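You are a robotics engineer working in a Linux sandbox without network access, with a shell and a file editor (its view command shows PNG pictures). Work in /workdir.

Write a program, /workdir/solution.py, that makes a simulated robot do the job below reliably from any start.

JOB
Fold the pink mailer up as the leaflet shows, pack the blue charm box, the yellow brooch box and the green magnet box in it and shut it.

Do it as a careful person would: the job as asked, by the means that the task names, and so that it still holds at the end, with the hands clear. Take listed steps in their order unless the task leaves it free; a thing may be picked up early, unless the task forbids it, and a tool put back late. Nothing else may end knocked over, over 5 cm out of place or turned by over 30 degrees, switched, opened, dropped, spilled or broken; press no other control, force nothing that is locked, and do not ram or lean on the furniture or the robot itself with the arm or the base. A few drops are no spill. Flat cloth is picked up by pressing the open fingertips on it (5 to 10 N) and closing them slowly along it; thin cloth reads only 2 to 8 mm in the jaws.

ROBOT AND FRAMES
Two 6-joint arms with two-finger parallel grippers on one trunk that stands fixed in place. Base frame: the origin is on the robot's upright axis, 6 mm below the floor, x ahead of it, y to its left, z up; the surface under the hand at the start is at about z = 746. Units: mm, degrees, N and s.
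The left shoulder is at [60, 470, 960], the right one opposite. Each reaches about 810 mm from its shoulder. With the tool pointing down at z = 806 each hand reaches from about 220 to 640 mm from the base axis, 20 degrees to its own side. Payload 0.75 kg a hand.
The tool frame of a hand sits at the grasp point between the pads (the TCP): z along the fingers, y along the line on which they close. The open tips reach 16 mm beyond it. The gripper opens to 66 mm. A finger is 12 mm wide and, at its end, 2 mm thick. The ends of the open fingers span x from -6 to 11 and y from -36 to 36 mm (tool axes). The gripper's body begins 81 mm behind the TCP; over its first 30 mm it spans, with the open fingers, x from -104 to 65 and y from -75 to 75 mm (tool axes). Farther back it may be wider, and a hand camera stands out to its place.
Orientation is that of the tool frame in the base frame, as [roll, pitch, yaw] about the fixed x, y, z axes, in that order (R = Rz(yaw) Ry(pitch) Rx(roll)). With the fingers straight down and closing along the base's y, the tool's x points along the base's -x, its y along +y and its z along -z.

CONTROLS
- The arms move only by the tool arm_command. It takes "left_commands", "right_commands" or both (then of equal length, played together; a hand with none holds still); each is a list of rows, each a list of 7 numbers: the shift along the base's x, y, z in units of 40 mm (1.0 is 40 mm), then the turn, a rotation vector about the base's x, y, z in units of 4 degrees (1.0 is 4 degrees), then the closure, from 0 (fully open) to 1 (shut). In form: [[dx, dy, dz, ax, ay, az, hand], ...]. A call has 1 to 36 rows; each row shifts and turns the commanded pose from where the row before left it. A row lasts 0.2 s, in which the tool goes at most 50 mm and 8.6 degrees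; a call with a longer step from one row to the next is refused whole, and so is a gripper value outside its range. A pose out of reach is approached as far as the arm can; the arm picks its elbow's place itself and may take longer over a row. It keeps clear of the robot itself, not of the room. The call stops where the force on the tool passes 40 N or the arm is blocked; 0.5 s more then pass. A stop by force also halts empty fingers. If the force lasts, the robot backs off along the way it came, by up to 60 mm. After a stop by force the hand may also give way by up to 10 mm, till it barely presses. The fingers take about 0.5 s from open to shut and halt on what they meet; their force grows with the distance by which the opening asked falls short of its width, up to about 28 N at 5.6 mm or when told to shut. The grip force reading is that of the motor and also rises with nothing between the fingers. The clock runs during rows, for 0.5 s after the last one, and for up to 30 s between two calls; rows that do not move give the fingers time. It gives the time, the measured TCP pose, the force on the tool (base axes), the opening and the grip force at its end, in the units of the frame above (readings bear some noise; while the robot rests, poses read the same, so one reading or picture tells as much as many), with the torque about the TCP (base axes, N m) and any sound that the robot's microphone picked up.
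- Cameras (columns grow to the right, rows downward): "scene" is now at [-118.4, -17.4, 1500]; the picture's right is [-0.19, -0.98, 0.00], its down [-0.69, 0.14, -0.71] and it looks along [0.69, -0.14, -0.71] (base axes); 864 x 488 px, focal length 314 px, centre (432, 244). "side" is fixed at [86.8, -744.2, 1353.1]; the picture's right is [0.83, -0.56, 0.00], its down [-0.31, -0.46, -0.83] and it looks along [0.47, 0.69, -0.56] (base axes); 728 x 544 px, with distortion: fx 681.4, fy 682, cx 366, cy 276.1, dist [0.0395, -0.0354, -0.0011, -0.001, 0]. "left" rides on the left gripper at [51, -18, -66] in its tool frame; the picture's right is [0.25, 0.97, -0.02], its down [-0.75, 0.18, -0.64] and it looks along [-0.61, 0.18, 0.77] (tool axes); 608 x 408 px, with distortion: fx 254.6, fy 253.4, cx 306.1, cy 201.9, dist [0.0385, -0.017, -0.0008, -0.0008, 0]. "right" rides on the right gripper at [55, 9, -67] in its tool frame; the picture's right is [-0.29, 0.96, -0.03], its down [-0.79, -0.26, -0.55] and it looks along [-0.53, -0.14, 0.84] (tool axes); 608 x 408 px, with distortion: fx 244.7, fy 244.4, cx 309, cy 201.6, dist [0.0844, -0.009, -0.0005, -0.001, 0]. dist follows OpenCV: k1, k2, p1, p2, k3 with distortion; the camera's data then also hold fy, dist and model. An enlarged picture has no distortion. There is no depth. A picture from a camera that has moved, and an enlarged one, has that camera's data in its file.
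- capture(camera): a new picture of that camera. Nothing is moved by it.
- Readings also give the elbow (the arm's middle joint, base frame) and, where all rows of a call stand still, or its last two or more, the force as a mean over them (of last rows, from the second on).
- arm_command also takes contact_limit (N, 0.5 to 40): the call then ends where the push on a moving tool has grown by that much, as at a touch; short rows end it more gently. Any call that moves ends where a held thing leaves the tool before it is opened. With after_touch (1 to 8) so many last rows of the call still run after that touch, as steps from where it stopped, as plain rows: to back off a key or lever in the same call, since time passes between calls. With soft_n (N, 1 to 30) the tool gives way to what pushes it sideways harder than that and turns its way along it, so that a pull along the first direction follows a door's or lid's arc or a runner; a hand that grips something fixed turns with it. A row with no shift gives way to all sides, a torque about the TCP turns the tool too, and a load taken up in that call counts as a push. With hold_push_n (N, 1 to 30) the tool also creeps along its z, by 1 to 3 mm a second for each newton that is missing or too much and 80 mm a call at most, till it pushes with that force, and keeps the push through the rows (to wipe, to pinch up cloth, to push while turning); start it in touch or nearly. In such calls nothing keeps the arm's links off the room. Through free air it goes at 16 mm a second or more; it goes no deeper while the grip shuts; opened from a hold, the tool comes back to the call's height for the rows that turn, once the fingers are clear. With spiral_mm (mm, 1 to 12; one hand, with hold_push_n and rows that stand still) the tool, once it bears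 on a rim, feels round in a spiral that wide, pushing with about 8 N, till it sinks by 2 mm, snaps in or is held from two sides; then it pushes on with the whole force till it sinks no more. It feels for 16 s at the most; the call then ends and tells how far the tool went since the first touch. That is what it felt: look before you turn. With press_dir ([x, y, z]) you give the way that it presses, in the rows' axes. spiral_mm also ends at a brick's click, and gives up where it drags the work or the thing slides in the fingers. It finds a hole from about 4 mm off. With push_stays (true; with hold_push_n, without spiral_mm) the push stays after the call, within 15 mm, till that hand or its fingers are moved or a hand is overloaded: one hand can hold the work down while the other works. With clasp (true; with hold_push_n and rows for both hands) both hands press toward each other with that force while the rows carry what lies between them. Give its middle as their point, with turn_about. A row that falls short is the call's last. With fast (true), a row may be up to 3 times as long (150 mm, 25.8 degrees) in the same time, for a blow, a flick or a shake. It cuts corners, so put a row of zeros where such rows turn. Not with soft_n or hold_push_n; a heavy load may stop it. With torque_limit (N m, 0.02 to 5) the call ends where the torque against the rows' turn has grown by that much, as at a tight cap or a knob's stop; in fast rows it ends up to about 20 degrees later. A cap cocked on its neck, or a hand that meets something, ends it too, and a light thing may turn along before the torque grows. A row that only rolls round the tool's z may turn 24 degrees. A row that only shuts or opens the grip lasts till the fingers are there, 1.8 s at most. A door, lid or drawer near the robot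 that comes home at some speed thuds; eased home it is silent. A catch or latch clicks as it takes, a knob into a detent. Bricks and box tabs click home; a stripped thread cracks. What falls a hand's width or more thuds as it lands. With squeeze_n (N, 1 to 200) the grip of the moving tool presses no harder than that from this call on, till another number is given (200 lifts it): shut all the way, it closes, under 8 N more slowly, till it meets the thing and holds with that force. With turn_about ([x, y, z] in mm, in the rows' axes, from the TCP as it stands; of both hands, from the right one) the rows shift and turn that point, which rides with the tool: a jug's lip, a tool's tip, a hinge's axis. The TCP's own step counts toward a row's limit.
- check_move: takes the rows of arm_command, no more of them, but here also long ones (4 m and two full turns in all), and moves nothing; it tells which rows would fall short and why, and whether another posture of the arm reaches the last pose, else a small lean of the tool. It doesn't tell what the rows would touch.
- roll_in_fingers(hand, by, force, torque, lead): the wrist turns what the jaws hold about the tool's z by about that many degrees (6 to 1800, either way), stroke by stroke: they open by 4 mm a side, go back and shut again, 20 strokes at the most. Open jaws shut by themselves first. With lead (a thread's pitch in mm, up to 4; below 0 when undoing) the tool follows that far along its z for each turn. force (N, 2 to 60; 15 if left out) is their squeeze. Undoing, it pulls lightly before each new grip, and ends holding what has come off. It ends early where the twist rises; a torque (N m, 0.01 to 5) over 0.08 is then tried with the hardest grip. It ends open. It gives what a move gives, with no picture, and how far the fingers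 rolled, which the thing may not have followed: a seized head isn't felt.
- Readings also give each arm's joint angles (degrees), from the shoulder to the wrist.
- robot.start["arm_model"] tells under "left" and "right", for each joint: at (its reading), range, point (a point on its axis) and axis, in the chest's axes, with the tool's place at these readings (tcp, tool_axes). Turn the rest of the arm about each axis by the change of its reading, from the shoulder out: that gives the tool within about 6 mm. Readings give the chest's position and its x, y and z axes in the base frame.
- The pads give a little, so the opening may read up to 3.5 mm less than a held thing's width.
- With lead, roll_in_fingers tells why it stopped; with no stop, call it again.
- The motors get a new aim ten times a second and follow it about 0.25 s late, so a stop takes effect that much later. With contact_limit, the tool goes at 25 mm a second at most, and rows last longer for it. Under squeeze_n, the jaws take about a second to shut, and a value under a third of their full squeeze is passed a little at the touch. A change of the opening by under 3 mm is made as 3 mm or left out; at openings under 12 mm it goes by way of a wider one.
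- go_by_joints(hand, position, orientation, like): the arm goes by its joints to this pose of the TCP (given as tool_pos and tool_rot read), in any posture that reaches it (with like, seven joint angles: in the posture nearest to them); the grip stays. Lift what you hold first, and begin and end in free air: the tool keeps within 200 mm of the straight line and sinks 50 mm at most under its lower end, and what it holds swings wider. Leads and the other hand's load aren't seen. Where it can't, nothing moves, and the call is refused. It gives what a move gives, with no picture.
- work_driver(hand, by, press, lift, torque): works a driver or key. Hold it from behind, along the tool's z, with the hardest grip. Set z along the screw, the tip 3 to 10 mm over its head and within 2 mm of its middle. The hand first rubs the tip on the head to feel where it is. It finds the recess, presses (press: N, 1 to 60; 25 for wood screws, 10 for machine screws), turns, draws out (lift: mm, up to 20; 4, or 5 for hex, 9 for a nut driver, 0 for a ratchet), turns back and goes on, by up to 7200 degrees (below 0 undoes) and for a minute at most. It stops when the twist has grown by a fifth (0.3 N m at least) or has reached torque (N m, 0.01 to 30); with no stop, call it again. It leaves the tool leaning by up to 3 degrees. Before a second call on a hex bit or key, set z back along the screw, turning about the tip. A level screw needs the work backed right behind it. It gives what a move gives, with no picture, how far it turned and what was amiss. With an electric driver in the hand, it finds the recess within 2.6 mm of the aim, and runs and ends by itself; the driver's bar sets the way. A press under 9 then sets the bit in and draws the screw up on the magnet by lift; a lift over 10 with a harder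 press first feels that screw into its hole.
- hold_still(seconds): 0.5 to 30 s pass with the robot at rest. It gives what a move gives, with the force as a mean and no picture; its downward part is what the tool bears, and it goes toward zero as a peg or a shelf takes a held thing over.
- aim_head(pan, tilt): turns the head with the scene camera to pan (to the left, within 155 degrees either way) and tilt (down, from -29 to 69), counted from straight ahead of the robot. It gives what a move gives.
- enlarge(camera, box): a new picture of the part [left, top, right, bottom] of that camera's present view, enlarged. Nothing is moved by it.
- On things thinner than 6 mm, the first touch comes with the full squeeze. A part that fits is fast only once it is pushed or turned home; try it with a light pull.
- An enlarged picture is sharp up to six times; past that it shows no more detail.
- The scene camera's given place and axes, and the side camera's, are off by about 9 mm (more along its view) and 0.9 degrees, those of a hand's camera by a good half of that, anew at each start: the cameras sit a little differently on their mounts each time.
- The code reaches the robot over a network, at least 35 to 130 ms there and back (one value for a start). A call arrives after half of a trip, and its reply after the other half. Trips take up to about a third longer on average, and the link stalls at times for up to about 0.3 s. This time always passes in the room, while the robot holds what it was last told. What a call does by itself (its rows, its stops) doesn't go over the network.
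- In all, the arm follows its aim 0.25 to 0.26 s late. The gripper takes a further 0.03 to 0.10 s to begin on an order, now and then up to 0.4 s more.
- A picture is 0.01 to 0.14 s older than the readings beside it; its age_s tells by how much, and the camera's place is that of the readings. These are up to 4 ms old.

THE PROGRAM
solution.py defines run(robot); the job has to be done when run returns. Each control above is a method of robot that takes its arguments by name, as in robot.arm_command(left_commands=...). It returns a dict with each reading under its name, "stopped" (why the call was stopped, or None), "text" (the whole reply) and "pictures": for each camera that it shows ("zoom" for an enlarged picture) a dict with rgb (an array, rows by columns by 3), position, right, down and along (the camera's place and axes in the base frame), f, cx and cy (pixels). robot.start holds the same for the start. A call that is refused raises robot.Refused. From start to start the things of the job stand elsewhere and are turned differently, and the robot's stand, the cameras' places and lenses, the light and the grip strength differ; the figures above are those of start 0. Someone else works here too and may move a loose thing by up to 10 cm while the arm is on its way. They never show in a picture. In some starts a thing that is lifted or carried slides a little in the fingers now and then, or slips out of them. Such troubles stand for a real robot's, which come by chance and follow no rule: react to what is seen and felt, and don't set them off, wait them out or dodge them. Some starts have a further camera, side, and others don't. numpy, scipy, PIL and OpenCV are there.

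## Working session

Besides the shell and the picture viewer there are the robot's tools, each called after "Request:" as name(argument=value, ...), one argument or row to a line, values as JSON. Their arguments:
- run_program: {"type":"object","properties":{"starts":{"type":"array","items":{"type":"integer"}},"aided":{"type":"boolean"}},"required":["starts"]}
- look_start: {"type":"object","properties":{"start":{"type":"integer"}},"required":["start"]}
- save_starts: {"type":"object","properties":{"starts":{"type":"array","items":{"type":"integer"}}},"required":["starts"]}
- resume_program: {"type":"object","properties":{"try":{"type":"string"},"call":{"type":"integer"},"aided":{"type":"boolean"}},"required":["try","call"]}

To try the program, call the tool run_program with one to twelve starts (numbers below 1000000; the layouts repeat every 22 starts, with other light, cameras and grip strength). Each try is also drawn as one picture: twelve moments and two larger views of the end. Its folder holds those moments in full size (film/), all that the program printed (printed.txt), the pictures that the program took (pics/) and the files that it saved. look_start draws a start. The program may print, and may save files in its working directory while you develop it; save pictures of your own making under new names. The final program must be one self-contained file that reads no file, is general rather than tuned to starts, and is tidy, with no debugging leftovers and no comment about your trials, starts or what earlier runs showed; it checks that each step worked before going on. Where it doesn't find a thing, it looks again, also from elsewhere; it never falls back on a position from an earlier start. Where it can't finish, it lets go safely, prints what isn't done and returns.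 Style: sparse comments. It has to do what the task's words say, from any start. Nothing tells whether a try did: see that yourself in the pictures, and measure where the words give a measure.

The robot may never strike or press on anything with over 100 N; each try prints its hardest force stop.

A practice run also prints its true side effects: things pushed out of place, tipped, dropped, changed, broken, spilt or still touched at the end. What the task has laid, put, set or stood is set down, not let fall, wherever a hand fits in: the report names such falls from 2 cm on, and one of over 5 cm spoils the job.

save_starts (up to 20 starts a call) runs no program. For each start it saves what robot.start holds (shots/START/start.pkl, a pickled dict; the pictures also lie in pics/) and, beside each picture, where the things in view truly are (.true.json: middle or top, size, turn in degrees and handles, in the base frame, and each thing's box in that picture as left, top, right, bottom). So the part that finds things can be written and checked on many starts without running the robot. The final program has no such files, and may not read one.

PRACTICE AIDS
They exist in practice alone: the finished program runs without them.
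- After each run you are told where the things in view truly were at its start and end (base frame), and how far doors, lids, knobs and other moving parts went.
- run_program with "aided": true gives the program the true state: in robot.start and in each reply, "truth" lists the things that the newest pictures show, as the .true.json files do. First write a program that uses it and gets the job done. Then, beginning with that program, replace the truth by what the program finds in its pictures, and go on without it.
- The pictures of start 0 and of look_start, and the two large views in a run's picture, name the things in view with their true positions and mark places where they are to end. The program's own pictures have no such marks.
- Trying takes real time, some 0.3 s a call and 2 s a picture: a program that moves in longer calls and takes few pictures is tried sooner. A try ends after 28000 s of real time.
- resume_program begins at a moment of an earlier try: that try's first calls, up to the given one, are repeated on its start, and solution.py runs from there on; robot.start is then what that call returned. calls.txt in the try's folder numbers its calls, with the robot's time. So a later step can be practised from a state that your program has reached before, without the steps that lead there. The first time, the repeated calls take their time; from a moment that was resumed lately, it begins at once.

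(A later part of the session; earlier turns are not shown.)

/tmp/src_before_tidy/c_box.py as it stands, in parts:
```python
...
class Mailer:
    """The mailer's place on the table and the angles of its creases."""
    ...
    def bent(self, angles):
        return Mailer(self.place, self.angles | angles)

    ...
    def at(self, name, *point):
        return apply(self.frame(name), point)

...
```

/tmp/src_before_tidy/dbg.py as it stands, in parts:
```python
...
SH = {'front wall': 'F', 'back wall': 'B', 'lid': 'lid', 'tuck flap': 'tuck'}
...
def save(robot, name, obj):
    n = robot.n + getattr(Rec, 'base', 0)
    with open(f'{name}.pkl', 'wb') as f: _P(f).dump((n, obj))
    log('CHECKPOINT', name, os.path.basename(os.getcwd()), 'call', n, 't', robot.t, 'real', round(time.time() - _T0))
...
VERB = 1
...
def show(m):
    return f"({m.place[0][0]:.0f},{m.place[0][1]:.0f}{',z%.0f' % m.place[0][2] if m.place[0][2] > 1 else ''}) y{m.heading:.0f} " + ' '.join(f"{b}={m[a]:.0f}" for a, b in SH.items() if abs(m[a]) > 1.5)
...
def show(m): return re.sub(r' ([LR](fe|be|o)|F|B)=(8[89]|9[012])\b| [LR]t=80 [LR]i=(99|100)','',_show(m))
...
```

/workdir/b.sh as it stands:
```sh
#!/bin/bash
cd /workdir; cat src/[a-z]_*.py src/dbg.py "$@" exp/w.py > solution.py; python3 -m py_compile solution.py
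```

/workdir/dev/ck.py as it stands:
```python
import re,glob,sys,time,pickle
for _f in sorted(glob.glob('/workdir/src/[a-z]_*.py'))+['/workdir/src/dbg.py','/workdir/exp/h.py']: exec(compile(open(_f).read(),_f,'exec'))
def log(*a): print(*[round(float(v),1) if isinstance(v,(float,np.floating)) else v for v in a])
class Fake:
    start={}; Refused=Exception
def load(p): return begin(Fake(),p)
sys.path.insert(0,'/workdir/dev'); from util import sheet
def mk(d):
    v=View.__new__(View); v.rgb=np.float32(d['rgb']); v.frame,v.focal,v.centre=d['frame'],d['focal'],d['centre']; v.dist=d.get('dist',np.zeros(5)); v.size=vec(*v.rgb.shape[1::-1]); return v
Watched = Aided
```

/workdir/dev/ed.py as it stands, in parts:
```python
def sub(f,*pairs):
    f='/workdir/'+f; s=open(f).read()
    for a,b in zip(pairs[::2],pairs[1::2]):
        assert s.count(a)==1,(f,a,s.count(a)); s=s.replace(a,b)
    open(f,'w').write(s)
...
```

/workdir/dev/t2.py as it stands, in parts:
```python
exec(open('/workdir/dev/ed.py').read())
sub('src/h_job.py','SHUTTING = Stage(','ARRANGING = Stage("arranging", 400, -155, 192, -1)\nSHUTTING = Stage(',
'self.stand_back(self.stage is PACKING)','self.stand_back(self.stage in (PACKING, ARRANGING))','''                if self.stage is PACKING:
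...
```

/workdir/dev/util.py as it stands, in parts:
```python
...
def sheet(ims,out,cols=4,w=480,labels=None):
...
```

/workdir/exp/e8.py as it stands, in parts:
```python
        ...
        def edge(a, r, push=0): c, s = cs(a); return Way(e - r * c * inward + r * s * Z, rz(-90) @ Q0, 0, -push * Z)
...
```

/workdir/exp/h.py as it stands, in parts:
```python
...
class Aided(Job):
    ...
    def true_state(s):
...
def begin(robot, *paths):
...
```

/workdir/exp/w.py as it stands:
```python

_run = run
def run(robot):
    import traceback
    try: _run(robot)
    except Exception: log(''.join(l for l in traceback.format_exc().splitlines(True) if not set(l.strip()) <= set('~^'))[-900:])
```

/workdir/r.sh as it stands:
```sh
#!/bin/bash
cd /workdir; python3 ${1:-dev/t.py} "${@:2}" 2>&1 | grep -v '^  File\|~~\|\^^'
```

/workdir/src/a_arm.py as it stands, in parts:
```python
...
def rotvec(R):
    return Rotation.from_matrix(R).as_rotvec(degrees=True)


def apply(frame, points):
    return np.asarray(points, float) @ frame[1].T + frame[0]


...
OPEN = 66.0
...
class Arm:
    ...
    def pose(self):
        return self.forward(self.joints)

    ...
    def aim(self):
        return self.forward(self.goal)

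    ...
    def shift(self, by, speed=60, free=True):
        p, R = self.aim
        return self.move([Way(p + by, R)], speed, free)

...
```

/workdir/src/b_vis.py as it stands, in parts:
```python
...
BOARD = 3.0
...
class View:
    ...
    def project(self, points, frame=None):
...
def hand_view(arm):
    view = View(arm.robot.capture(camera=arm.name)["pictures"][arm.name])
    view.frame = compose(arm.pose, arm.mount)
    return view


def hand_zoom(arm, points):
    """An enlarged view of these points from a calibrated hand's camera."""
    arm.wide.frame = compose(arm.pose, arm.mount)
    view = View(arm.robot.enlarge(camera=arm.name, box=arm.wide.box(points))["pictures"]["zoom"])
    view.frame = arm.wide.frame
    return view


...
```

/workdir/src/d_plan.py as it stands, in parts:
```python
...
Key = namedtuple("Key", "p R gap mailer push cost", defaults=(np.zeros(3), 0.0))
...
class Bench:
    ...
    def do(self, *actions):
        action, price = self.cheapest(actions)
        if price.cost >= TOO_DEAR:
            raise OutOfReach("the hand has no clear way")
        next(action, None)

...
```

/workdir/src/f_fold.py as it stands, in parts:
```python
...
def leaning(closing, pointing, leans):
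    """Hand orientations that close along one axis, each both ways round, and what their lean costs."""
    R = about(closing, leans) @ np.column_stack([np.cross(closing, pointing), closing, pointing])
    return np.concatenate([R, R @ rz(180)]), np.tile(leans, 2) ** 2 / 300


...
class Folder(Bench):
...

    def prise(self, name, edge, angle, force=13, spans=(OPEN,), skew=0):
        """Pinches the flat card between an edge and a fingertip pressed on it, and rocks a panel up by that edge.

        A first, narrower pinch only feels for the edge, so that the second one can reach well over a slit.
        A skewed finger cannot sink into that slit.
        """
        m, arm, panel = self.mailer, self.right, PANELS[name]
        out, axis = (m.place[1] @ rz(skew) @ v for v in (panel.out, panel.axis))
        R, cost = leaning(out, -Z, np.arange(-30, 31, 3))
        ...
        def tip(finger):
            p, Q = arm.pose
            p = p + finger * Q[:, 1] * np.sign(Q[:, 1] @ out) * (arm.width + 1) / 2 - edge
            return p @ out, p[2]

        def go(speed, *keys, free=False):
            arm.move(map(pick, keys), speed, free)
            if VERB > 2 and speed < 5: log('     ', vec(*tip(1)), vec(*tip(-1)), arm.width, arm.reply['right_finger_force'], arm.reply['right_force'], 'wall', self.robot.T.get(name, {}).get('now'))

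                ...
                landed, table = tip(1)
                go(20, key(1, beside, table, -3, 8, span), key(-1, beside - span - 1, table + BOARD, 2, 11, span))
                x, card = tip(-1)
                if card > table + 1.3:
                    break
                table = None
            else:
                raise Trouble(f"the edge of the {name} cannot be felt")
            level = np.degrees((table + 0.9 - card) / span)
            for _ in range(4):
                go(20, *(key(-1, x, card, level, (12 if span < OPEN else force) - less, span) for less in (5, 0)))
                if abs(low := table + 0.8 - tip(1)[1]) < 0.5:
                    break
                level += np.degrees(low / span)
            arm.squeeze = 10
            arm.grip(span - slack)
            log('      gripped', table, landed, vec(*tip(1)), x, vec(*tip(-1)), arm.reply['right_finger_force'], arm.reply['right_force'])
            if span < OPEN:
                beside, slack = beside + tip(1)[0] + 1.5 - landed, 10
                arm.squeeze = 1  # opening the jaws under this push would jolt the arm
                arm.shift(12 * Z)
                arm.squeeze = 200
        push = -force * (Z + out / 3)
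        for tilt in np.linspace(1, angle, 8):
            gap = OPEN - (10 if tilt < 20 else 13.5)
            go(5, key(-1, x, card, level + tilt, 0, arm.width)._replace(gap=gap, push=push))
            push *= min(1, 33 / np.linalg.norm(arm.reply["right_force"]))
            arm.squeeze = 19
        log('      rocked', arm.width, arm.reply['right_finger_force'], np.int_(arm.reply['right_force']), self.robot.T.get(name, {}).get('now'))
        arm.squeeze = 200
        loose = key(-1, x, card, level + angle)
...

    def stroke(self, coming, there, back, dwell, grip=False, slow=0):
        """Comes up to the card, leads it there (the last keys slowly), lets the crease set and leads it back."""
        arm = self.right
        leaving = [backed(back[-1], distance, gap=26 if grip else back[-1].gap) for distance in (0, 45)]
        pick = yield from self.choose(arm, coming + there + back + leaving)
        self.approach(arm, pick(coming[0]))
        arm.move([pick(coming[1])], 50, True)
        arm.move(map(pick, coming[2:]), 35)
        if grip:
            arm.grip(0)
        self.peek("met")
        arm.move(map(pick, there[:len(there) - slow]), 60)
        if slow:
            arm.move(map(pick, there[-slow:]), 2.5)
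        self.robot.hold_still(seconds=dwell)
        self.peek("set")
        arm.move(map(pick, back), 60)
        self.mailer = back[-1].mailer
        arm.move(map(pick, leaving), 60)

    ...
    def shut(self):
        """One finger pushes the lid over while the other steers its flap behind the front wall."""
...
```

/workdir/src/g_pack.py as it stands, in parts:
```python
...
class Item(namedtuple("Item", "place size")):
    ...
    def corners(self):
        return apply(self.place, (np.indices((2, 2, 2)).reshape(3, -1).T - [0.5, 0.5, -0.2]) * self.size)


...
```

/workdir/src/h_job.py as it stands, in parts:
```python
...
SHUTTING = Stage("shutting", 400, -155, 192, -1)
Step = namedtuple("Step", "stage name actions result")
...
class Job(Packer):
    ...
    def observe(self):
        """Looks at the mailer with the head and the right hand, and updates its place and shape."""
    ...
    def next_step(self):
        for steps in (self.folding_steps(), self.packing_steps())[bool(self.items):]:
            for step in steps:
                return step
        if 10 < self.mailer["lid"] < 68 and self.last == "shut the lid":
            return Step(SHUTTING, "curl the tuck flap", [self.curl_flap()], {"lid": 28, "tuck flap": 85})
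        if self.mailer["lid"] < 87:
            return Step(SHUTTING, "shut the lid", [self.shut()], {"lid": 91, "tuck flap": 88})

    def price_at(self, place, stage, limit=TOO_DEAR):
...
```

View /tmp/a.png

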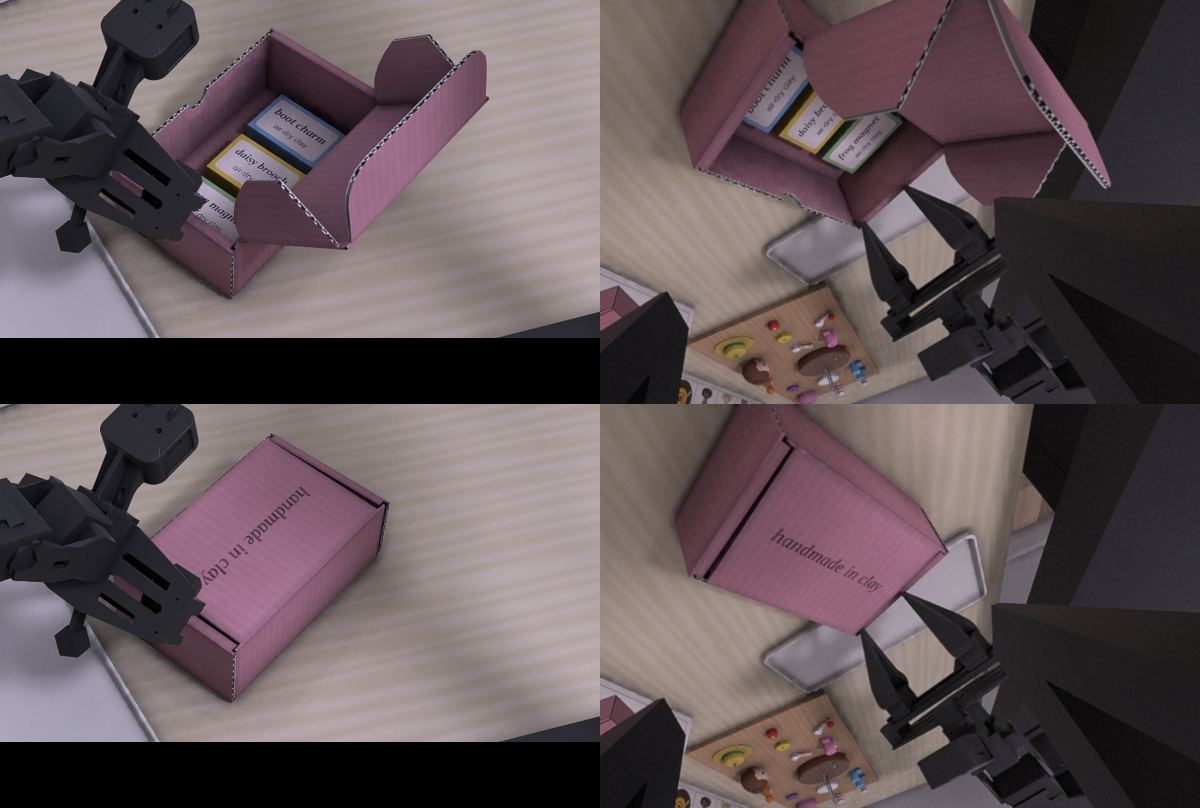

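```bash
cd /workdir && cat > dev/t.py <<'EOF'
from ck import *
im=Image.open('/workdir/runs/108_start107/film.png'); print(im.size)
ims=[]
for r in ('108_start107','108_start98'):
    f=sorted(glob.glob(f'/workdir/runs/{r}/v*.pkl'))[-1]
    d=pickle.load(open(f,'rb')); print({SH[k]:round(v,1) for k,v in d['est'][1].items() if k in('lid','tuck flap','back wall')})
    m=Mailer(*d['est'])
    for v in d['views']:
        V=mk(v); px=V.project(m.corners()); a,b=np.int_(px.min(0))-10,np.int_(px.max(0))+10; a=np.maximum(a,0); ims.append(v['rgb'][a[1]:b[1],a[0]:b[0]])
sheet(ims,'/tmp/a.png',2,600)
for f in sorted(glob.glob('/workdir/runs/108_*/log.txt')): print(open(f).read().split('\n')[-2][:100])
EOF
./r.sh
```

```text
(1280, 1000)
{'B': 90, 'lid': np.int64(89), 'tuck': np.float64(56.7)}
{'B': 90, 'lid': 91, 'tuck': np.float64(53.7)}
TROUBLE could not prise the lid
TROUBLE could not prise the front wall
  c550 1387s/1840 (405,-155) y-167 lid=91 tuck=61 Lw=90 Rw=86
  c536 1365s/1738 (417,-213) y-145 lid=89 tuck=57 Lw=89 Rw=87
  c697 1764s/2371 (399,-167) y-169 lid=90 tuck=65 Lw=89 Rw=87
  c613 1572s/2010 (406,-155) y-167 lid=91 tuck=61 Lw=89 Rw=87
  c695 1694s/2116 (419,-156) y-180 lid=91 tuck=77 Lw=88 Rw=90
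  c629 1628s/2043 (406,-91) y-165 lid=90 tuck=46 Lw=90 Rw=90 ag 0.85 0.76
  c572 1431s/1810 (394,-93) y-175 lid=90 tuck=70 Lw=89 Rw=91
  c610 1541s/2009 (399,-200) y180 lid=91 tuck=75 Lw=89 Rw=88
  c626 1552s/1988 (422,-140) y-156 lid=91 tuck=50 Lw=88 Rw=85
  c564 1482s/1871 (417,-171) y-157 lid=91 tuck=54 Lw=88 Rw=89
```

View /tmp/a.png

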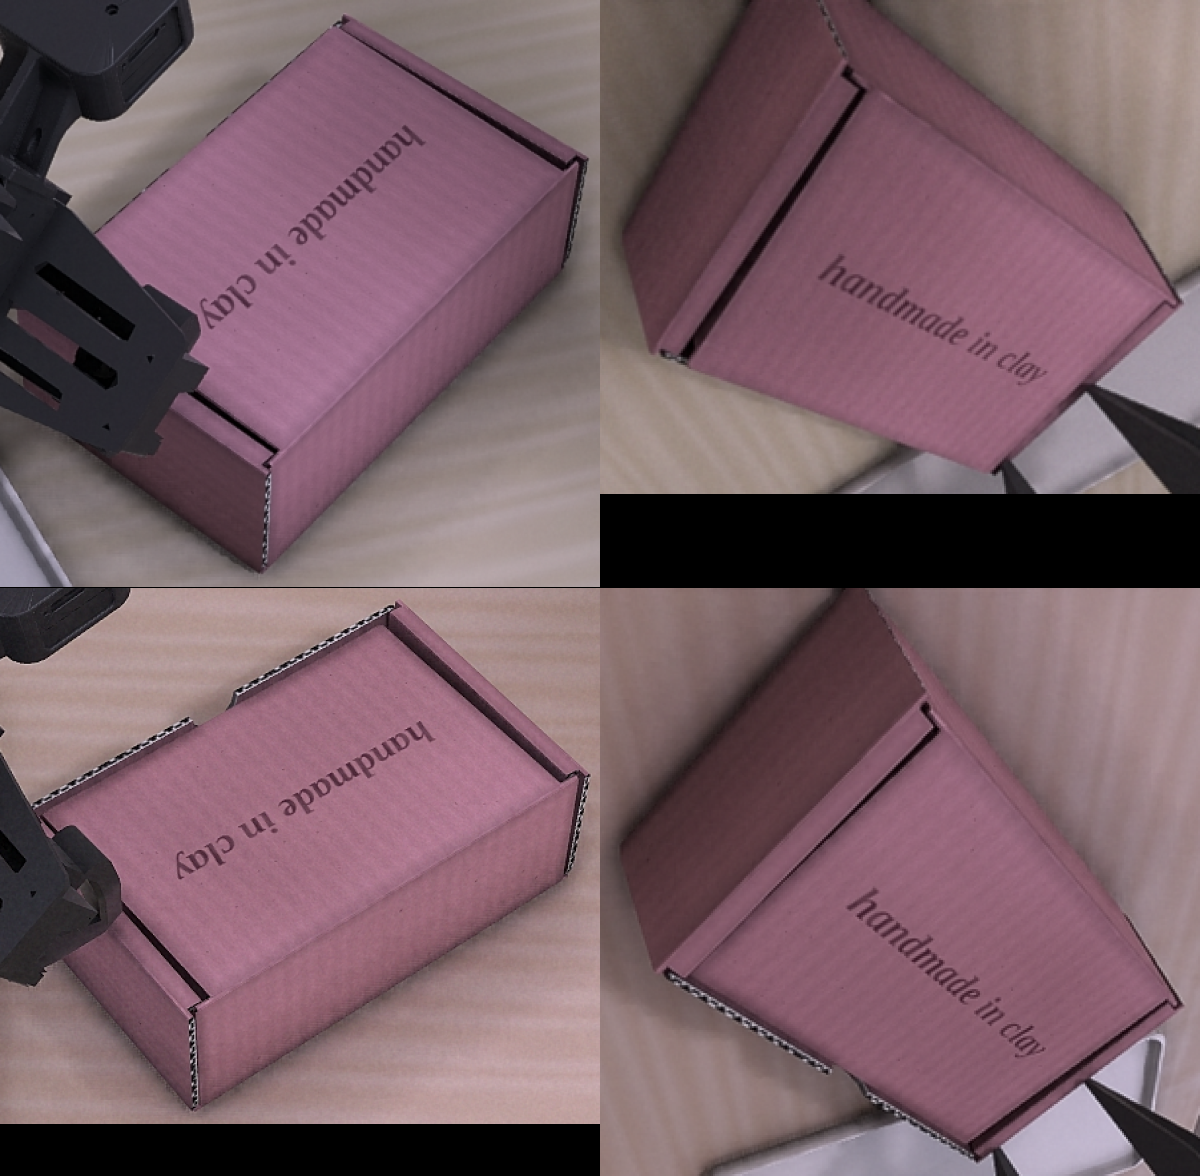

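```bash
cd /workdir && cat > /tmp/e.py <<'EOF'
import sys; sys.path.insert(0,'dev')
from ed import *
s=open('src/f_fold.py').read().rstrip('\n')
s+='''

    def press_lid(self):
        """Presses the lid home near its front edge."""
        m, home = self.mailer, self.mailer.bent({"lid": 91})
        R, cost = leaning(m.place[1] @ X, -Z, np.arange(-40, 41, 5))

        def key(shape, clear=0, push=0):
            p = shape.at("lid", 205, 0, -BOARD / 2) + (clear + 5.2 * np.abs(R[:, 2, :1])) * Z
            return Key(p, R, 0, shape, -push * Z, cost)

        yield from self.stroke([key(m, clear) for clear in (40, 12, 0)], [key(home), key(home, 0, 12)], [key(home)], 6)
'''
open('src/f_fold.py','w').write(s)
sub('src/h_job.py', '''        if 10 < self.mailer["lid"] < 68 and self.last == "shut the lid":
''','''        lid = self.mailer["lid"]
        if 10 < lid < 68 and self.last == "shut the lid":
''','''        if self.mailer["lid"] < 87:
            return Step(SHUTTING, "shut the lid", [self.shut()], {"lid": 91, "tuck flap": 88})
''','''        if lid < 80:
            return Step(SHUTTING, "shut the lid", [self.shut()], {"lid": 91, "tuck flap": 88})
        if lid < (180, 89.5, 87)[min(2, self.tries[step := "press the lid home"])]:
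            return Step(SHUTTING, step, [self.press_lid()], {"lid": 91})
''')
EOF
python3 /tmp/e.py; cat > exp/x.py <<'EOF'
def experiment(robot):
    global VERB
    j = begin(robot, '108_start103/c155', '108_start104/c66'); VERB = 3
    j.do(*j.next_step().actions); j.observe()
EOF
./b.sh exp/h.py exp/e2.py exp/x.py; cat > /tmp/p.py <<'EOF'
import re,glob,collections
C=collections.defaultdict(list)
for f in sorted(glob.glob('runs/09[78]_start*/log.txt')+glob.glob('runs/108_start*/log.txt')):
    step=None; out=collections.defaultdict(str)
    for l in open(f):
        if l.startswith('> '): step=l[12:].strip()
        m=re.match(r"\s+rocked (\S+) (\S+)",l)
        if m: out[step]+='+' if float(m[2])>5 else '-'
        if l.startswith('TROUBLE') and step in out: out[step]+='T'
    print(f[5:17],*[f"{k[:2]}{v}" for k,v in out.items()],end=' | ')
EOF
python3 /tmp/p.py
```

```text
097_start73/ li+ ri+ le+ | 097_start74/ li- ri+ le+ | 097_start75/ fr+ li- ri+ le+ | 097_start76/ fr+ li+ ri+ le+ | 097_start77/ fr+ li- ri+ | 097_start80/ li+ ri+ le+ | 097_start82/ fr- li- ri+ le+ | 097_start84/ fr+ li- ri+ | 097_start85/ fr-+ li- ri- | 097_start89/ fr-+ li- ri+ | 097_start90/ fr+ li+ ri+ le+ | 097_start91/ fr-T+ li- ri- | 098_start100 fr---+ li- ri- le+ | 098_start101 fr+ li- ri+ le+ | 098_start75/ fr+ li- ri+ le+ | 098_start77/ fr+ li- ri+ le+ | 098_start80/ fr+ li- ri+ le+ | 098_start84/ fr-T+ li+ ri+ le+ | 098_start88/ fr+ li- ri+ le+ | 098_start89/ fr-T+ li+ ri+ le+ | 098_start92/ fr-T+TT li- ri- le+ | 098_start93/ fr+ li+ | 098_start94/ fr+ li- ri+ le+ | 108_start103 fr+ li------T | 108_start104 fr------T | 108_start105 fr+ li+ ri+ le+ | 108_start107 fr+ li- ri+ le+ | 108_start108 fr- li- ri+ le+ | 108_start109 fr- li+ ri+ le- | 108_start112 fr+ li- ri+ le+ | 108_start114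 li+ ri+ le+ | 108_start115 fr- li+ ri+ le+ | 108_start95/ fr-+ li+ ri+ le+ | 108_start96/ fr-T li- ri+ le- | 108_start98/ fr+ li+ ri+ le+ | 
```

Request:
resume_program(
  try="108_start104",
  call=66,
  aided=true,
)

```text
start 104: the program ran to its end; ended at 199 s after 32 calls; force stops 0; side effects: mailer left inner is still touched; picture: runs/109_start104/film.png
truly, at the start (base frame, mm): pink mailer middle [368.0, -335.0, 744.0], turned -84.0 degrees; blue charm box middle [423.0, -22.0, 756.0], turned -24.0 degrees; pink mailer inside top [372.0, -334.0, 745.0], turned -84.0 degrees; yellow brooch box middle [522.0, -44.0, 756.0], turned -103.0 degrees; green magnet box middle [360.0, 38.0, 756.0], turned 50.0 degrees; white order tray middle [437.0, -4.0, 749.0], turned -113.0 degrees; pink mailer left inner wall middle [347.0, -142.0, 744.0], turned to 0.0 degrees (shut 90.0, open 0.0); pink mailer front wall middle [281.0, -344.0, 744.0], turned to 0.0 degrees (shut 90.0, open 0.0); pink mailer right front ear middle [294.0, -458.0, 744.0], turned to -0.0 degrees (shut 90.0, open 0.0); pink mailer right outer wall middle [382.0, -459.0, 744.0], turned to -0.0 degrees (shut 90.0, open 0.0); pink mailer left wall top middle [351.0, -176.0, 744.0], turned to 0.0 degrees (shut 90.0, open 0.0); pink mailer right wall top middle [385.0, -494.0, 744.0], turned to 0.0 degrees (shut 90.0, open 0.0); pink mailer back wall middle [456.0, -325.0, 744.0], turned to -0.0 degrees (shut 90.0, open 0.0); pink mailer right back ear middle [467.0, -440.0, 744.0], turned to 0.0 degrees (shut 90.0, open 0.0); pink mailer right inner wall middle [389.0, -528.0, 744.0], turned to 0.0 degrees (shut 90.0, open 0.0); pink mailer left outer wall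 middle [355.0, -210.0, 744.0], turned to -0.0 degrees (shut 90.0, open 0.0)
truly, at the end (base frame, mm): pink mailer middle [386.0, -340.0, 744.0], turned -72.0 degrees; blue charm box middle [423.0, -22.0, 756.0], turned -24.0 degrees; pink mailer inside top [389.0, -338.0, 745.0], turned -72.0 degrees; yellow brooch box middle [522.0, -44.0, 756.0], turned -103.0 degrees; green magnet box middle [360.0, 38.0, 756.0], turned 50.0 degrees; pink mailer left inner wall middle [325.0, -155.0, 744.0], turned to 0.4 degrees (shut 90.0, open 0.0); pink mailer left wall top middle [335.0, -188.0, 744.0], turned to -0.3 degrees (shut 90.0, open 0.0); pink mailer left outer wall middle [346.0, -221.0, 744.0], turned to -0.1 degrees (shut 90.0, open 0.0); pink mailer left front ear middle [267.0, -258.0, 744.0], turned to 0.0 degrees (shut 90.0, open 0.0); pink mailer left back ear middle [432.0, -203.0, 744.0], turned to 0.0 degrees (shut 90.0, open 0.0); white order tray middle [437.0, -4.0, 749.0], turned -113.0 degrees; pink mailer left lid wing middle [518.0, -185.0, 744.0], turned to 0.0 degrees (shut 90.0, open 0.0); pink mailer front wall middle [302.0, -367.0, 744.0], turned to 0.2 degrees (shut 90.0, open 0.0); pink mailer back wall middle [469.0, -312.0, 744.0], turned to 0.0 degrees (shut 90.0, open 0.0); pink mailer lid middle [551.0, -285.0, 744.0], turned to 0.0 degrees (shut 90.0, open 0.0); pink mailer right inner wall middle [447.0, -524.0, 744.0], turned to -0.0 degrees (shut 90.0, open 0.0)
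truly, parts that move: pink mailer left inner wall turns from 90 (shut) to 0 (open) degrees: 0 at the start, 0 to 0.4 on the way, 0.4 at the end; pink mailer front wall turns from 90 (shut) to 0 (open) degrees: 0 at the start, -0.2 to 6.1 on the way, 0.2 at the end; pink mailer right front ear turns from 90 (shut) to 0 (open) degrees: -0 at the start, -0 to 1.6 on the way, 0.9 at the end; pink mailer right outer wall turns from 90 (shut) to 0 (open) degrees: -0 at the start, -0 to -0 on the way, 0 at the end; pink mailer left wall top turns from 90 (shut) to 0 (open) degrees: 0 at the start, -0.3 to 0 on the way, -0.3 at the end; pink mailer right wall top turns from 90 (shut) to 0 (open) degrees: 0 at the start, 0 to 0.2 on the way, 0.2 at the end; pink mailer back wall turns from 90 (shut) to 0 (open) degrees: -0 at the start, -0 to -0 on the way, 0 at the end; pink mailer right back ear turns from 90 (shut) to 0 (open) degrees: 0 at the start, 0 to 0.1 on the way, 0.1 at the end
```

Request:
resume_program(
  try="108_start103",
  call=155,
  aided=true,
)

```text
start 103: the program ran to its end; ended at 390 s after 20 calls; force stops 0; side effects: mailer left inner is still touched; picture: runs/110_start103/film.png
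truly, at the start (base frame, mm): pink mailer middle [469.0, -234.0, 747.0], turned -113.0 degrees; blue charm box middle [454.0, 153.0, 759.0], turned -159.0 degrees; pink mailer inside top [473.0, -235.0, 749.0], turned -113.0 degrees; yellow brooch box middle [463.0, 219.0, 759.0], turned -158.0 degrees; green magnet box middle [421.0, 80.0, 759.0], turned 20.0 degrees; white order tray middle [446.0, 155.0, 752.0], turned 173.0 degrees; pink mailer front wall middle [388.0, -200.0, 747.0], turned to 0.0 degrees (shut 90.0, open 0.0); pink mailer right front ear middle [345.0, -306.0, 747.0], turned to -0.0 degrees (shut 90.0, open 0.0); pink mailer left front ear middle [434.0, -94.0, 747.0], turned to -0.0 degrees (shut 90.0, open 0.0); pink mailer right outer wall middle [421.0, -349.0, 747.0], turned to -0.0 degrees (shut 90.0, open 0.0); pink mailer right wall top middle [407.0, -381.0, 747.0], turned to 0.0 degrees (shut 90.0, open 0.0); pink mailer right inner wall middle [394.0, -413.0, 747.0], turned to 0.0 degrees (shut 90.0, open 0.0); pink mailer left inner wall middle [545.0, -55.0, 747.0], turned to 0.0 degrees (shut 90.0, open 0.0); pink mailer back wall middle [550.0, -268.0, 747.0], turned to -0.0 degrees (shut 90.0, open 0.0); pink mailer left outer wall middle [518.0, -118.0, 747.0], turned to -0.0 degrees (shut 90.0, open 0.0); apple doll arm middle [613.0, 222.0, 767.0], turned -96.0 degrees
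truly, at the end (base frame, mm): pink mailer middle [440.0, -231.0, 747.0], turned -108.0 degrees; blue charm box middle [454.0, 153.0, 759.0], turned -159.0 degrees; pink mailer inside top [444.0, -232.0, 749.0], turned -108.0 degrees; yellow brooch box middle [463.0, 219.0, 759.0], turned -158.0 degrees; green magnet box middle [421.0, 80.0, 759.0], turned 20.0 degrees; pink mailer left inner wall middle [499.0, -46.0, 747.0], turned to 0.1 degrees (shut 90.0, open 0.0); pink mailer left wall top middle [489.0, -79.0, 747.0], turned to -0.1 degrees (shut 90.0, open 0.0); pink mailer left outer wall middle [478.0, -112.0, 747.0], turned to -0.0 degrees (shut 90.0, open 0.0); pink mailer left front ear middle [415.0, -103.0, 777.0], turned to -10.8 degrees (shut 90.0, open 0.0); pink mailer left back ear middle [558.0, -148.0, 748.0], turned to 1.3 degrees (shut 90.0, open 0.0); white order tray middle [446.0, 155.0, 752.0], turned 173.0 degrees; pink mailer left lid wing middle [638.0, -184.0, 748.0], turned to 1.3 degrees (shut 90.0, open 0.0); pink mailer front wall middle [385.0, -213.0, 779.0], turned to 87.5 degrees (shut 90.0, open 0.0); pink mailer back wall middle [524.0, -258.0, 747.0], turned to -0.0 degrees (shut 90.0, open 0.0); pink mailer lid middle [606.0, -285.0, 747.0], turned to 0.0 degrees (shut 90.0, open 0.0); red hat flower middle [687.0, 162.0, 764.0], turned -96.0 degrees
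truly, parts that move: pink mailer front wall turns from 90 (shut) to 0 (open) degrees: 0 at the start, -0.1 to 147.1 on the way, 87.5 at the end; pink mailer right front ear turns from 90 (shut) to 0 (open) degrees: -0 at the start, -25.2 to -0 on the way, -10.8 at the end; pink mailer left front ear turns from 90 (shut) to 0 (open) degrees: -0 at the start, -25.2 to 2 on the way, -10.8 at the end; pink mailer right outer wall turns from 90 (shut) to 0 (open) degrees: -0 at the start, -0.1 to 0.8 on the way, 0.1 at the end; pink mailer right wall top turns from 90 (shut) to 0 (open) degrees: 0 at the start, -0.1 to 0.2 on the way, -0.1 at the end; pink mailer right inner wall turns from 90 (shut) to 0 (open) degrees: 0 at the start, -0.2 to 0 on the way, -0.2 at the end; pink mailer left inner wall turns from 90 (shut) to 0 (open) degrees: 0 at the start, 0 to 1.7 on the way, 0.1 at the end; pink mailer back wall turns from 90 (shut) to 0 (open) degrees: -0 at the start, -0.6 to 0.2 on the way, -0 at the end
```

```bash
cd /workdir; for r in $(ls -d runs/*_start10[34] | tail -2); do cut -c1-170 $r/log.txt; done
```

```text
   plan r 8@-147 8@-147 40@5 40@5 27@3 14@-3 3@-80
      gripped 0.02 7.79 [2.  0.7] -41.78 [-40.7   2.9] 8.2 [5.3, 3.5, 12.9]
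      gripped 0.23 5.13 [2.4 0.8] -61.89 [-61.5   2.8] 8.5 [2.4, 1.1, 22.7]
      rocked 53.0 0.2 [-18   0  26] 0.2
M0 [-6.4 -8.5  0. ]
  c98 199s/163 (392,-332) y18 Lfe=2 Lbe=-3 Li=-2 Rfe=2
   plan r 9@-148 9@-148 36@83 36@83 25@87 13@99 6@163
      gripped 0.73 3.89 [0.1 1. ] -62.77 [-62.5   3.6] 9.1 [3.6, 2.6, 17.0]
      rocked 51.6 0.0 [-8 -6 20] 0.1
M0 [ -5.5 -15.6   0. ]
  c175 389s/371 (446,-215) y-17 B=2 lid=-2 Lfe=-13 Lt=-3 Rfe=-10 Rt=2 Ri=-2
```

```bash
cd /workdir && sed -i 's/if VERB > 2 and speed < 5: log(/if VERB > 2 and speed <= 5: PR(self, name); log(/' src/f_fold.py && cat > exp/x.py <<'EOF'
def PR(j, name):
    a = j.right; v = hand_view(a)
    Image.fromarray(np.uint8(hand_zoom(a, apply(a.pose, [(0, 50, 0), (0, -50, 0)])).rgb)).save(f'p{j.robot.n:03d}.jpg')
    log('        ', np.round(rotvec(a.aim[1].T @ a.pose[1]), 1), show(j.true_state()))
def experiment(robot):
    global VERB
    j = begin(robot, '108_start103/c155', '108_start104/c66'); VERB = 3
    j.do(*j.next_step().actions); j.observe()
EOF
./b.sh exp/h.py exp/e2.py exp/x.py
```

```text
(no output)
```

Request:
resume_program(
  try="108_start104",
  call=66,
  aided=true,
)

```text
start 104: the program ran to its end; ended at 201 s after 48 calls; force stops 0; side effects: mailer left inner is still touched; picture: runs/111_start104/film.png
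truly, at the start (base frame, mm): pink mailer middle [368.0, -335.0, 744.0], turned -84.0 degrees; blue charm box middle [423.0, -22.0, 756.0], turned -24.0 degrees; pink mailer inside top [372.0, -334.0, 745.0], turned -84.0 degrees; yellow brooch box middle [522.0, -44.0, 756.0], turned -103.0 degrees; green magnet box middle [360.0, 38.0, 756.0], turned 50.0 degrees; white order tray middle [437.0, -4.0, 749.0], turned -113.0 degrees; pink mailer left inner wall middle [347.0, -142.0, 744.0], turned to 0.0 degrees (shut 90.0, open 0.0); pink mailer front wall middle [281.0, -344.0, 744.0], turned to 0.0 degrees (shut 90.0, open 0.0); pink mailer right front ear middle [294.0, -458.0, 744.0], turned to -0.0 degrees (shut 90.0, open 0.0); pink mailer right outer wall middle [382.0, -459.0, 744.0], turned to -0.0 degrees (shut 90.0, open 0.0); pink mailer left wall top middle [351.0, -176.0, 744.0], turned to 0.0 degrees (shut 90.0, open 0.0); pink mailer right wall top middle [385.0, -494.0, 744.0], turned to 0.0 degrees (shut 90.0, open 0.0); pink mailer back wall middle [456.0, -325.0, 744.0], turned to -0.0 degrees (shut 90.0, open 0.0); pink mailer right back ear middle [467.0, -440.0, 744.0], turned to 0.0 degrees (shut 90.0, open 0.0); pink mailer right inner wall middle [389.0, -528.0, 744.0], turned to 0.0 degrees (shut 90.0, open 0.0); pink mailer left outer wall middle [355.0, -210.0, 744.0], turned to -0.0 degrees (shut 90.0, open 0.0)
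truly, at the end (base frame, mm): pink mailer middle [386.0, -340.0, 744.0], turned -72.0 degrees; blue charm box middle [423.0, -22.0, 756.0], turned -24.0 degrees; pink mailer inside top [389.0, -338.0, 745.0], turned -72.0 degrees; yellow brooch box middle [522.0, -44.0, 756.0], turned -103.0 degrees; green magnet box middle [360.0, 38.0, 756.0], turned 50.0 degrees; pink mailer left inner wall middle [324.0, -155.0, 744.0], turned to 0.4 degrees (shut 90.0, open 0.0); pink mailer left wall top middle [335.0, -188.0, 744.0], turned to -0.3 degrees (shut 90.0, open 0.0); pink mailer left outer wall middle [346.0, -221.0, 744.0], turned to -0.1 degrees (shut 90.0, open 0.0); pink mailer left front ear middle [267.0, -258.0, 744.0], turned to 0.0 degrees (shut 90.0, open 0.0); pink mailer left back ear middle [432.0, -203.0, 744.0], turned to 0.0 degrees (shut 90.0, open 0.0); white order tray middle [437.0, -4.0, 749.0], turned -113.0 degrees; pink mailer left lid wing middle [518.0, -185.0, 744.0], turned to 0.0 degrees (shut 90.0, open 0.0); pink mailer front wall middle [302.0, -367.0, 744.0], turned to 0.4 degrees (shut 90.0, open 0.0); pink mailer back wall middle [469.0, -312.0, 744.0], turned to 0.0 degrees (shut 90.0, open 0.0); pink mailer lid middle [551.0, -285.0, 744.0], turned to 0.0 degrees (shut 90.0, open 0.0); pink mailer right inner wall middle [447.0, -524.0, 744.0], turned to -0.0 degrees (shut 90.0, open 0.0)
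truly, parts that move: pink mailer left inner wall turns from 90 (shut) to 0 (open) degrees: 0 at the start, 0 to 0.4 on the way, 0.4 at the end; pink mailer front wall turns from 90 (shut) to 0 (open) degrees: 0 at the start, -0.1 to 6 on the way, 0.4 at the end; pink mailer right front ear turns from 90 (shut) to 0 (open) degrees: -0 at the start, -0 to 1.8 on the way, 1.2 at the end; pink mailer right outer wall turns from 90 (shut) to 0 (open) degrees: -0 at the start, -0 to -0 on the way, 0 at the end; pink mailer left wall top turns from 90 (shut) to 0 (open) degrees: 0 at the start, -0.3 to 0 on the way, -0.3 at the end; pink mailer right wall top turns from 90 (shut) to 0 (open) degrees: 0 at the start, 0 to 0.2 on the way, 0.2 at the end; pink mailer back wall turns from 90 (shut) to 0 (open) degrees: -0 at the start, -0 to -0 on the way, 0 at the end; pink mailer right back ear turns from 90 (shut) to 0 (open) degrees: 0 at the start, 0 to 0.1 on the way, 0.1 at the end
```

Request:
resume_program(
  try="108_start103",
  call=155,
  aided=true,
)

```text
start 103: the program ran to its end; ended at 390 s after 36 calls; force stops 0; side effects: mailer left inner is still touched; picture: runs/112_start103/film.png
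truly, at the start (base frame, mm): pink mailer middle [469.0, -234.0, 747.0], turned -113.0 degrees; blue charm box middle [454.0, 153.0, 759.0], turned -159.0 degrees; pink mailer inside top [473.0, -235.0, 749.0], turned -113.0 degrees; yellow brooch box middle [463.0, 219.0, 759.0], turned -158.0 degrees; green magnet box middle [421.0, 80.0, 759.0], turned 20.0 degrees; white order tray middle [446.0, 155.0, 752.0], turned 173.0 degrees; pink mailer front wall middle [388.0, -200.0, 747.0], turned to 0.0 degrees (shut 90.0, open 0.0); pink mailer right front ear middle [345.0, -306.0, 747.0], turned to -0.0 degrees (shut 90.0, open 0.0); pink mailer left front ear middle [434.0, -94.0, 747.0], turned to -0.0 degrees (shut 90.0, open 0.0); pink mailer right outer wall middle [421.0, -349.0, 747.0], turned to -0.0 degrees (shut 90.0, open 0.0); pink mailer right wall top middle [407.0, -381.0, 747.0], turned to 0.0 degrees (shut 90.0, open 0.0); pink mailer right inner wall middle [394.0, -413.0, 747.0], turned to 0.0 degrees (shut 90.0, open 0.0); pink mailer left inner wall middle [545.0, -55.0, 747.0], turned to 0.0 degrees (shut 90.0, open 0.0); pink mailer back wall middle [550.0, -268.0, 747.0], turned to -0.0 degrees (shut 90.0, open 0.0); pink mailer left outer wall middle [518.0, -118.0, 747.0], turned to -0.0 degrees (shut 90.0, open 0.0); apple doll arm middle [613.0, 222.0, 767.0], turned -96.0 degrees
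truly, at the end (base frame, mm): pink mailer middle [440.0, -231.0, 747.0], turned -108.0 degrees; blue charm box middle [454.0, 153.0, 759.0], turned -159.0 degrees; pink mailer inside top [444.0, -232.0, 749.0], turned -108.0 degrees; yellow brooch box middle [463.0, 219.0, 759.0], turned -158.0 degrees; green magnet box middle [421.0, 80.0, 759.0], turned 20.0 degrees; pink mailer left inner wall middle [499.0, -46.0, 747.0], turned to 0.2 degrees (shut 90.0, open 0.0); pink mailer left wall top middle [489.0, -79.0, 747.0], turned to -0.1 degrees (shut 90.0, open 0.0); pink mailer left outer wall middle [478.0, -112.0, 747.0], turned to -0.0 degrees (shut 90.0, open 0.0); pink mailer left front ear middle [415.0, -103.0, 777.0], turned to -10.8 degrees (shut 90.0, open 0.0); pink mailer left back ear middle [558.0, -148.0, 748.0], turned to 1.3 degrees (shut 90.0, open 0.0); white order tray middle [446.0, 155.0, 752.0], turned 173.0 degrees; pink mailer left lid wing middle [639.0, -184.0, 748.0], turned to 1.3 degrees (shut 90.0, open 0.0); pink mailer front wall middle [385.0, -213.0, 779.0], turned to 87.5 degrees (shut 90.0, open 0.0); pink mailer back wall middle [524.0, -258.0, 747.0], turned to -0.0 degrees (shut 90.0, open 0.0); pink mailer lid middle [606.0, -284.0, 747.0], turned to 0.0 degrees (shut 90.0, open 0.0); red hat flower middle [687.0, 162.0, 764.0], turned -96.0 degrees
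truly, parts that move: pink mailer front wall turns from 90 (shut) to 0 (open) degrees: 0 at the start, 0 to 87.5 on the way, 87.5 at the end; pink mailer right front ear turns from 90 (shut) to 0 (open) degrees: -0 at the start, -0 to -0 on the way, -0 at the end; pink mailer left front ear turns from 90 (shut) to 0 (open) degrees: -0 at the start, -10.8 to -0 on the way, -10.8 at the end; pink mailer right outer wall turns from 90 (shut) to 0 (open) degrees: -0 at the start, -0 to 0.1 on the way, 0.1 at the end; pink mailer right wall top turns from 90 (shut) to 0 (open) degrees: 0 at the start, 0 to 0 on the way, 0 at the end; pink mailer right inner wall turns from 90 (shut) to 0 (open) degrees: 0 at the start, 0 to 0 on the way, 0 at the end; pink mailer left inner wall turns from 90 (shut) to 0 (open) degrees: 0 at the start, 0 to 0.2 on the way, 0.2 at the end; pink mailer back wall turns from 90 (shut) to 0 (open) degrees: -0 at the start, -0 to -0 on the way, -0 at the end
```

```bash
cd /workdir; for r in $(ls -d runs/*_start10[34] | tail -2); do cut -c1-170 $r/log.txt | sed 's/^ *//' | paste - - ; done
```

```text
plan r 8@-147 8@-147 40@5 40@5 27@3 14@-3 3@-80	gripped 0.35 7.37 [2.3 0.9] -42.1 [-40.4   2.8] 9.3 [1.9, 3.1, 15.1]
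gripped 0.21 6.36 [2.4 0.9] -61.14 [-60.3   2.8] 7.5 [2.7, -0.5, 19.2]	M0 [-7.9 -7.1  0. ]
[ 0.3  0.2 -0.7] (392,-333) y18 	[1.3 2. ] [-61.1   2.9] 61.4 10.0 [-19.2, -1.6, 28.2] wall 1.0
[ 0.6  0.3 -1.3] (393,-333) y18 F=6 Rfe=2	[-0.1  7.4] [-62.    2.7] 61.1 16.1 [-17.2, -3.5, 21.6] wall 6.0
[ 1.   0.4 -0.2] (393,-333) y18 	[-6.9 12.3] [-61.9   2.9] 54.8 0.1 [-13.0, -0.7, 19.0] wall 0.4
[ 1.1  0.2 -0. ] (393,-333) y18 	[-9.9 16.9] [-62.3   2.8] 53.3 0.0 [-21.3, -1.6, 29.6] wall 0.4
[0.6 0.2 0.2] (393,-333) y18 	[-12.4  22.4] [-62.7   2.9] 53.0 0.1 [-20.7, -1.7, 27.9] wall 0.4
[0.9 0.2 0.2] (393,-333) y18 	[-14.8  26.8] [-63.    2.9] 52.8 0.0 [-20.4, -1.6, 28.2] wall 0.4
[0.8 0.  0.3] (393,-333) y18 	[-18.   31.2] [-63.1   2.8] 52.3 0.1 [-22.4, -1.9, 29.1] wall 0.4
[0.7 0.1 0.2] (393,-333) y18 	[-20.6  36. ] [-63.1   3.1] 52.7 0.1 [-15.3, -0.4, 26.6] wall 0.4
rocked 52.7 0.1 [-15   0  26] 0.4	c114 201s/105 (393,-332) y18 Lfe=2 Lbe=-3 Li=-2 Rfe=2
plan r 9@-148 9@-148 36@83 36@83 25@87 13@99 6@163	gripped 0.67 4.32 [0.2 1.4] -62.53 [-62.1   4. ] 8.2 [-0.5, 2.7, 16.6]
M0 [ -5.5 -15.9   0. ]	[-0.3  0.5  0.7] (445,-215) y-18 Lfe=-11 Rfe=-10 Rt=2
[-0.4  2.4] [-62.6   3.8] 61.2 8.6 [-10.8, -7.2, 22.3] wall 1.3	[-0.   0.4  0.9] (445,-215) y-18 Lfe=-11 Rfe=-10 Rt=2 Rw=7
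[-1.   8.2] [-62.6   4. ] 60.7 16.8 [-14.0, -7.4, 19.3] wall 7.3	[-0.7  0.1  0.5] (445,-215) y-18 Lfe=-11 Rfe=-10 Rt=2
[-8.3 11.4] [-62.    3.6] 53.3 0.1 [-11.5, -6.1, 18.7] wall 0.1	[-0.2  0.3 -0.3] (445,-215) y-18 Lfe=-11 Rfe=-10 Rt=2
[-10.2  16.3] [-62.2   3.5] 52.6 0.1 [-11.2, -7.7, 20.1] wall 0.1	[-0.5  0.2 -0.2] (445,-215) y-18 Lfe=-11 Rfe=-10 Rt=2
[-12.   20.5] [-62.5   3.5] 52.3 0.0 [-15.2, -8.4, 21.4] wall 0.1	[-0.5  0.3 -0.7] (445,-215) y-18 Lfe=-11 Rfe=-10 Rt=2
[-13.9  24.7] [-62.6   3.4] 52.1 0.0 [-16.7, -10.3, 21.5] wall 0.1	[-0.7  0.3 -0.6] (445,-215) y-18 Lfe=-11 Rfe=-10 Rt=2
[-16.2  28.8] [-62.7   3.7] 51.8 0.1 [-16.6, -10.4, 21.1] wall 0.1	[-0.6  0.3 -0.7] (445,-215) y-18 Lfe=-11 Rfe=-10 Rt=2
[-19.   32.5] [-62.9   3.5] 51.6 0.1 [-18.2, -10.7, 21.9] wall 0.1	rocked 51.6 0.1 [-18 -10  21] 0.1
c191 390s/58 (446,-216) y-17 B=2 lid=-2 Lfe=-13 Lt=-3 Rfe=-10	
```

```bash
cd /workdir && sed -i 's/if VERB > 2 and speed <= 5: PR(self, name); log(/if VERB > 2 and speed <= 5: log(/' src/f_fold.py && cat > dev/mkx.py <<'EOF'
import sys,textwrap
s=open('/workdir/src/f_fold.py').read()
a=s[s.index('    def prise('):s.index('    def stroke(')]
def rep(x,y):
    global a
    assert a.count(x)==1,x; a=a.replace(x,y)
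rep("table + 0.9 - card","table + P.get('low', .8) + .1 - card"); rep("table + 0.8 - tip","table + P.get('low', .8) - tip")
rep("arm.squeeze = 10","arm.squeeze = P.get('sq0', 10)")
rep("            log('      gripped'","            G = (round(tip(1)[1] - table, 1), round(tip(1)[0], 1), round(tip(-1)[0], 1), arm.width)\n            if 0: log('      gripped'")
a=a[:a.index("        push = -force * (Z + out / 3)")]+'''        push = -force * (Z + out / 3); notes = []
        def rock(tilt, speed=5):
            go(speed, key(-1, x, card, level + tilt, 0, arm.width)._replace(gap=OPEN - 10, push=push))
        for tilt in P.get('tilts', (1, 6.5, 12, 17.5)):
            rock(tilt, P.get('v', 5))
            push *= min(1, 33 / np.linalg.norm(arm.reply["right_force"]))
            arm.squeeze = P.get('sq', 19)
            ang = self.robot.T.get(name, {}).get('now')
            notes.append(f"{ang}/{arm.width}/{arm.reply['right_finger_force']:.0f}/{tip(1)[1] - table - (61 if 'front' in name else 54.2) * np.sin(np.radians(ang or 0)):.1f}")
            if arm.reply['right_finger_force'] < 2: break
        log('OK  ' if arm.reply['right_finger_force'] > 2 else 'FAIL', P, *G, '|', *notes)
        rock(6, 10)
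        arm.squeeze = 1; arm.shift(12 * Z); arm.squeeze = 200
        go(40, key(1, 4, 45, -7), free=True)
        if self.robot.T.get(name, {}).get('now', 0) > 1:
            go(40, key(1, -8, 45, -7), key(1, -8, 3, -7), key(1, -8, 3, -7, 8)); self.robot.hold_still(seconds=3); go(40, key(1, -8, 45, -7), free=True)
'''
open('/workdir/exp/x.py','w').write("P = {}\n"+textwrap.dedent(a)+"Folder.prise = prise\n"+sys.stdin.read())
EOF
python3 dev/mkx.py <<'EOF'
def experiment(robot):
    global VERB
    j = begin(robot, '108_start103/c155', '108_start104/c66'); VERB = 0
    for p in (dict(low=0.2), dict(sq=14), dict(sq=10), dict(sq=7, sq0=7)):
        P.clear(); P.update(p)
        try: j.do(*j.next_step().actions)
        except Trouble as t: log(t); j.right.squeeze = 200; j.right.shift(40 * Z)
        j.observe()
EOF
./b.sh exp/h.py exp/e2.py exp/x.py
```

```text
(no output)
```

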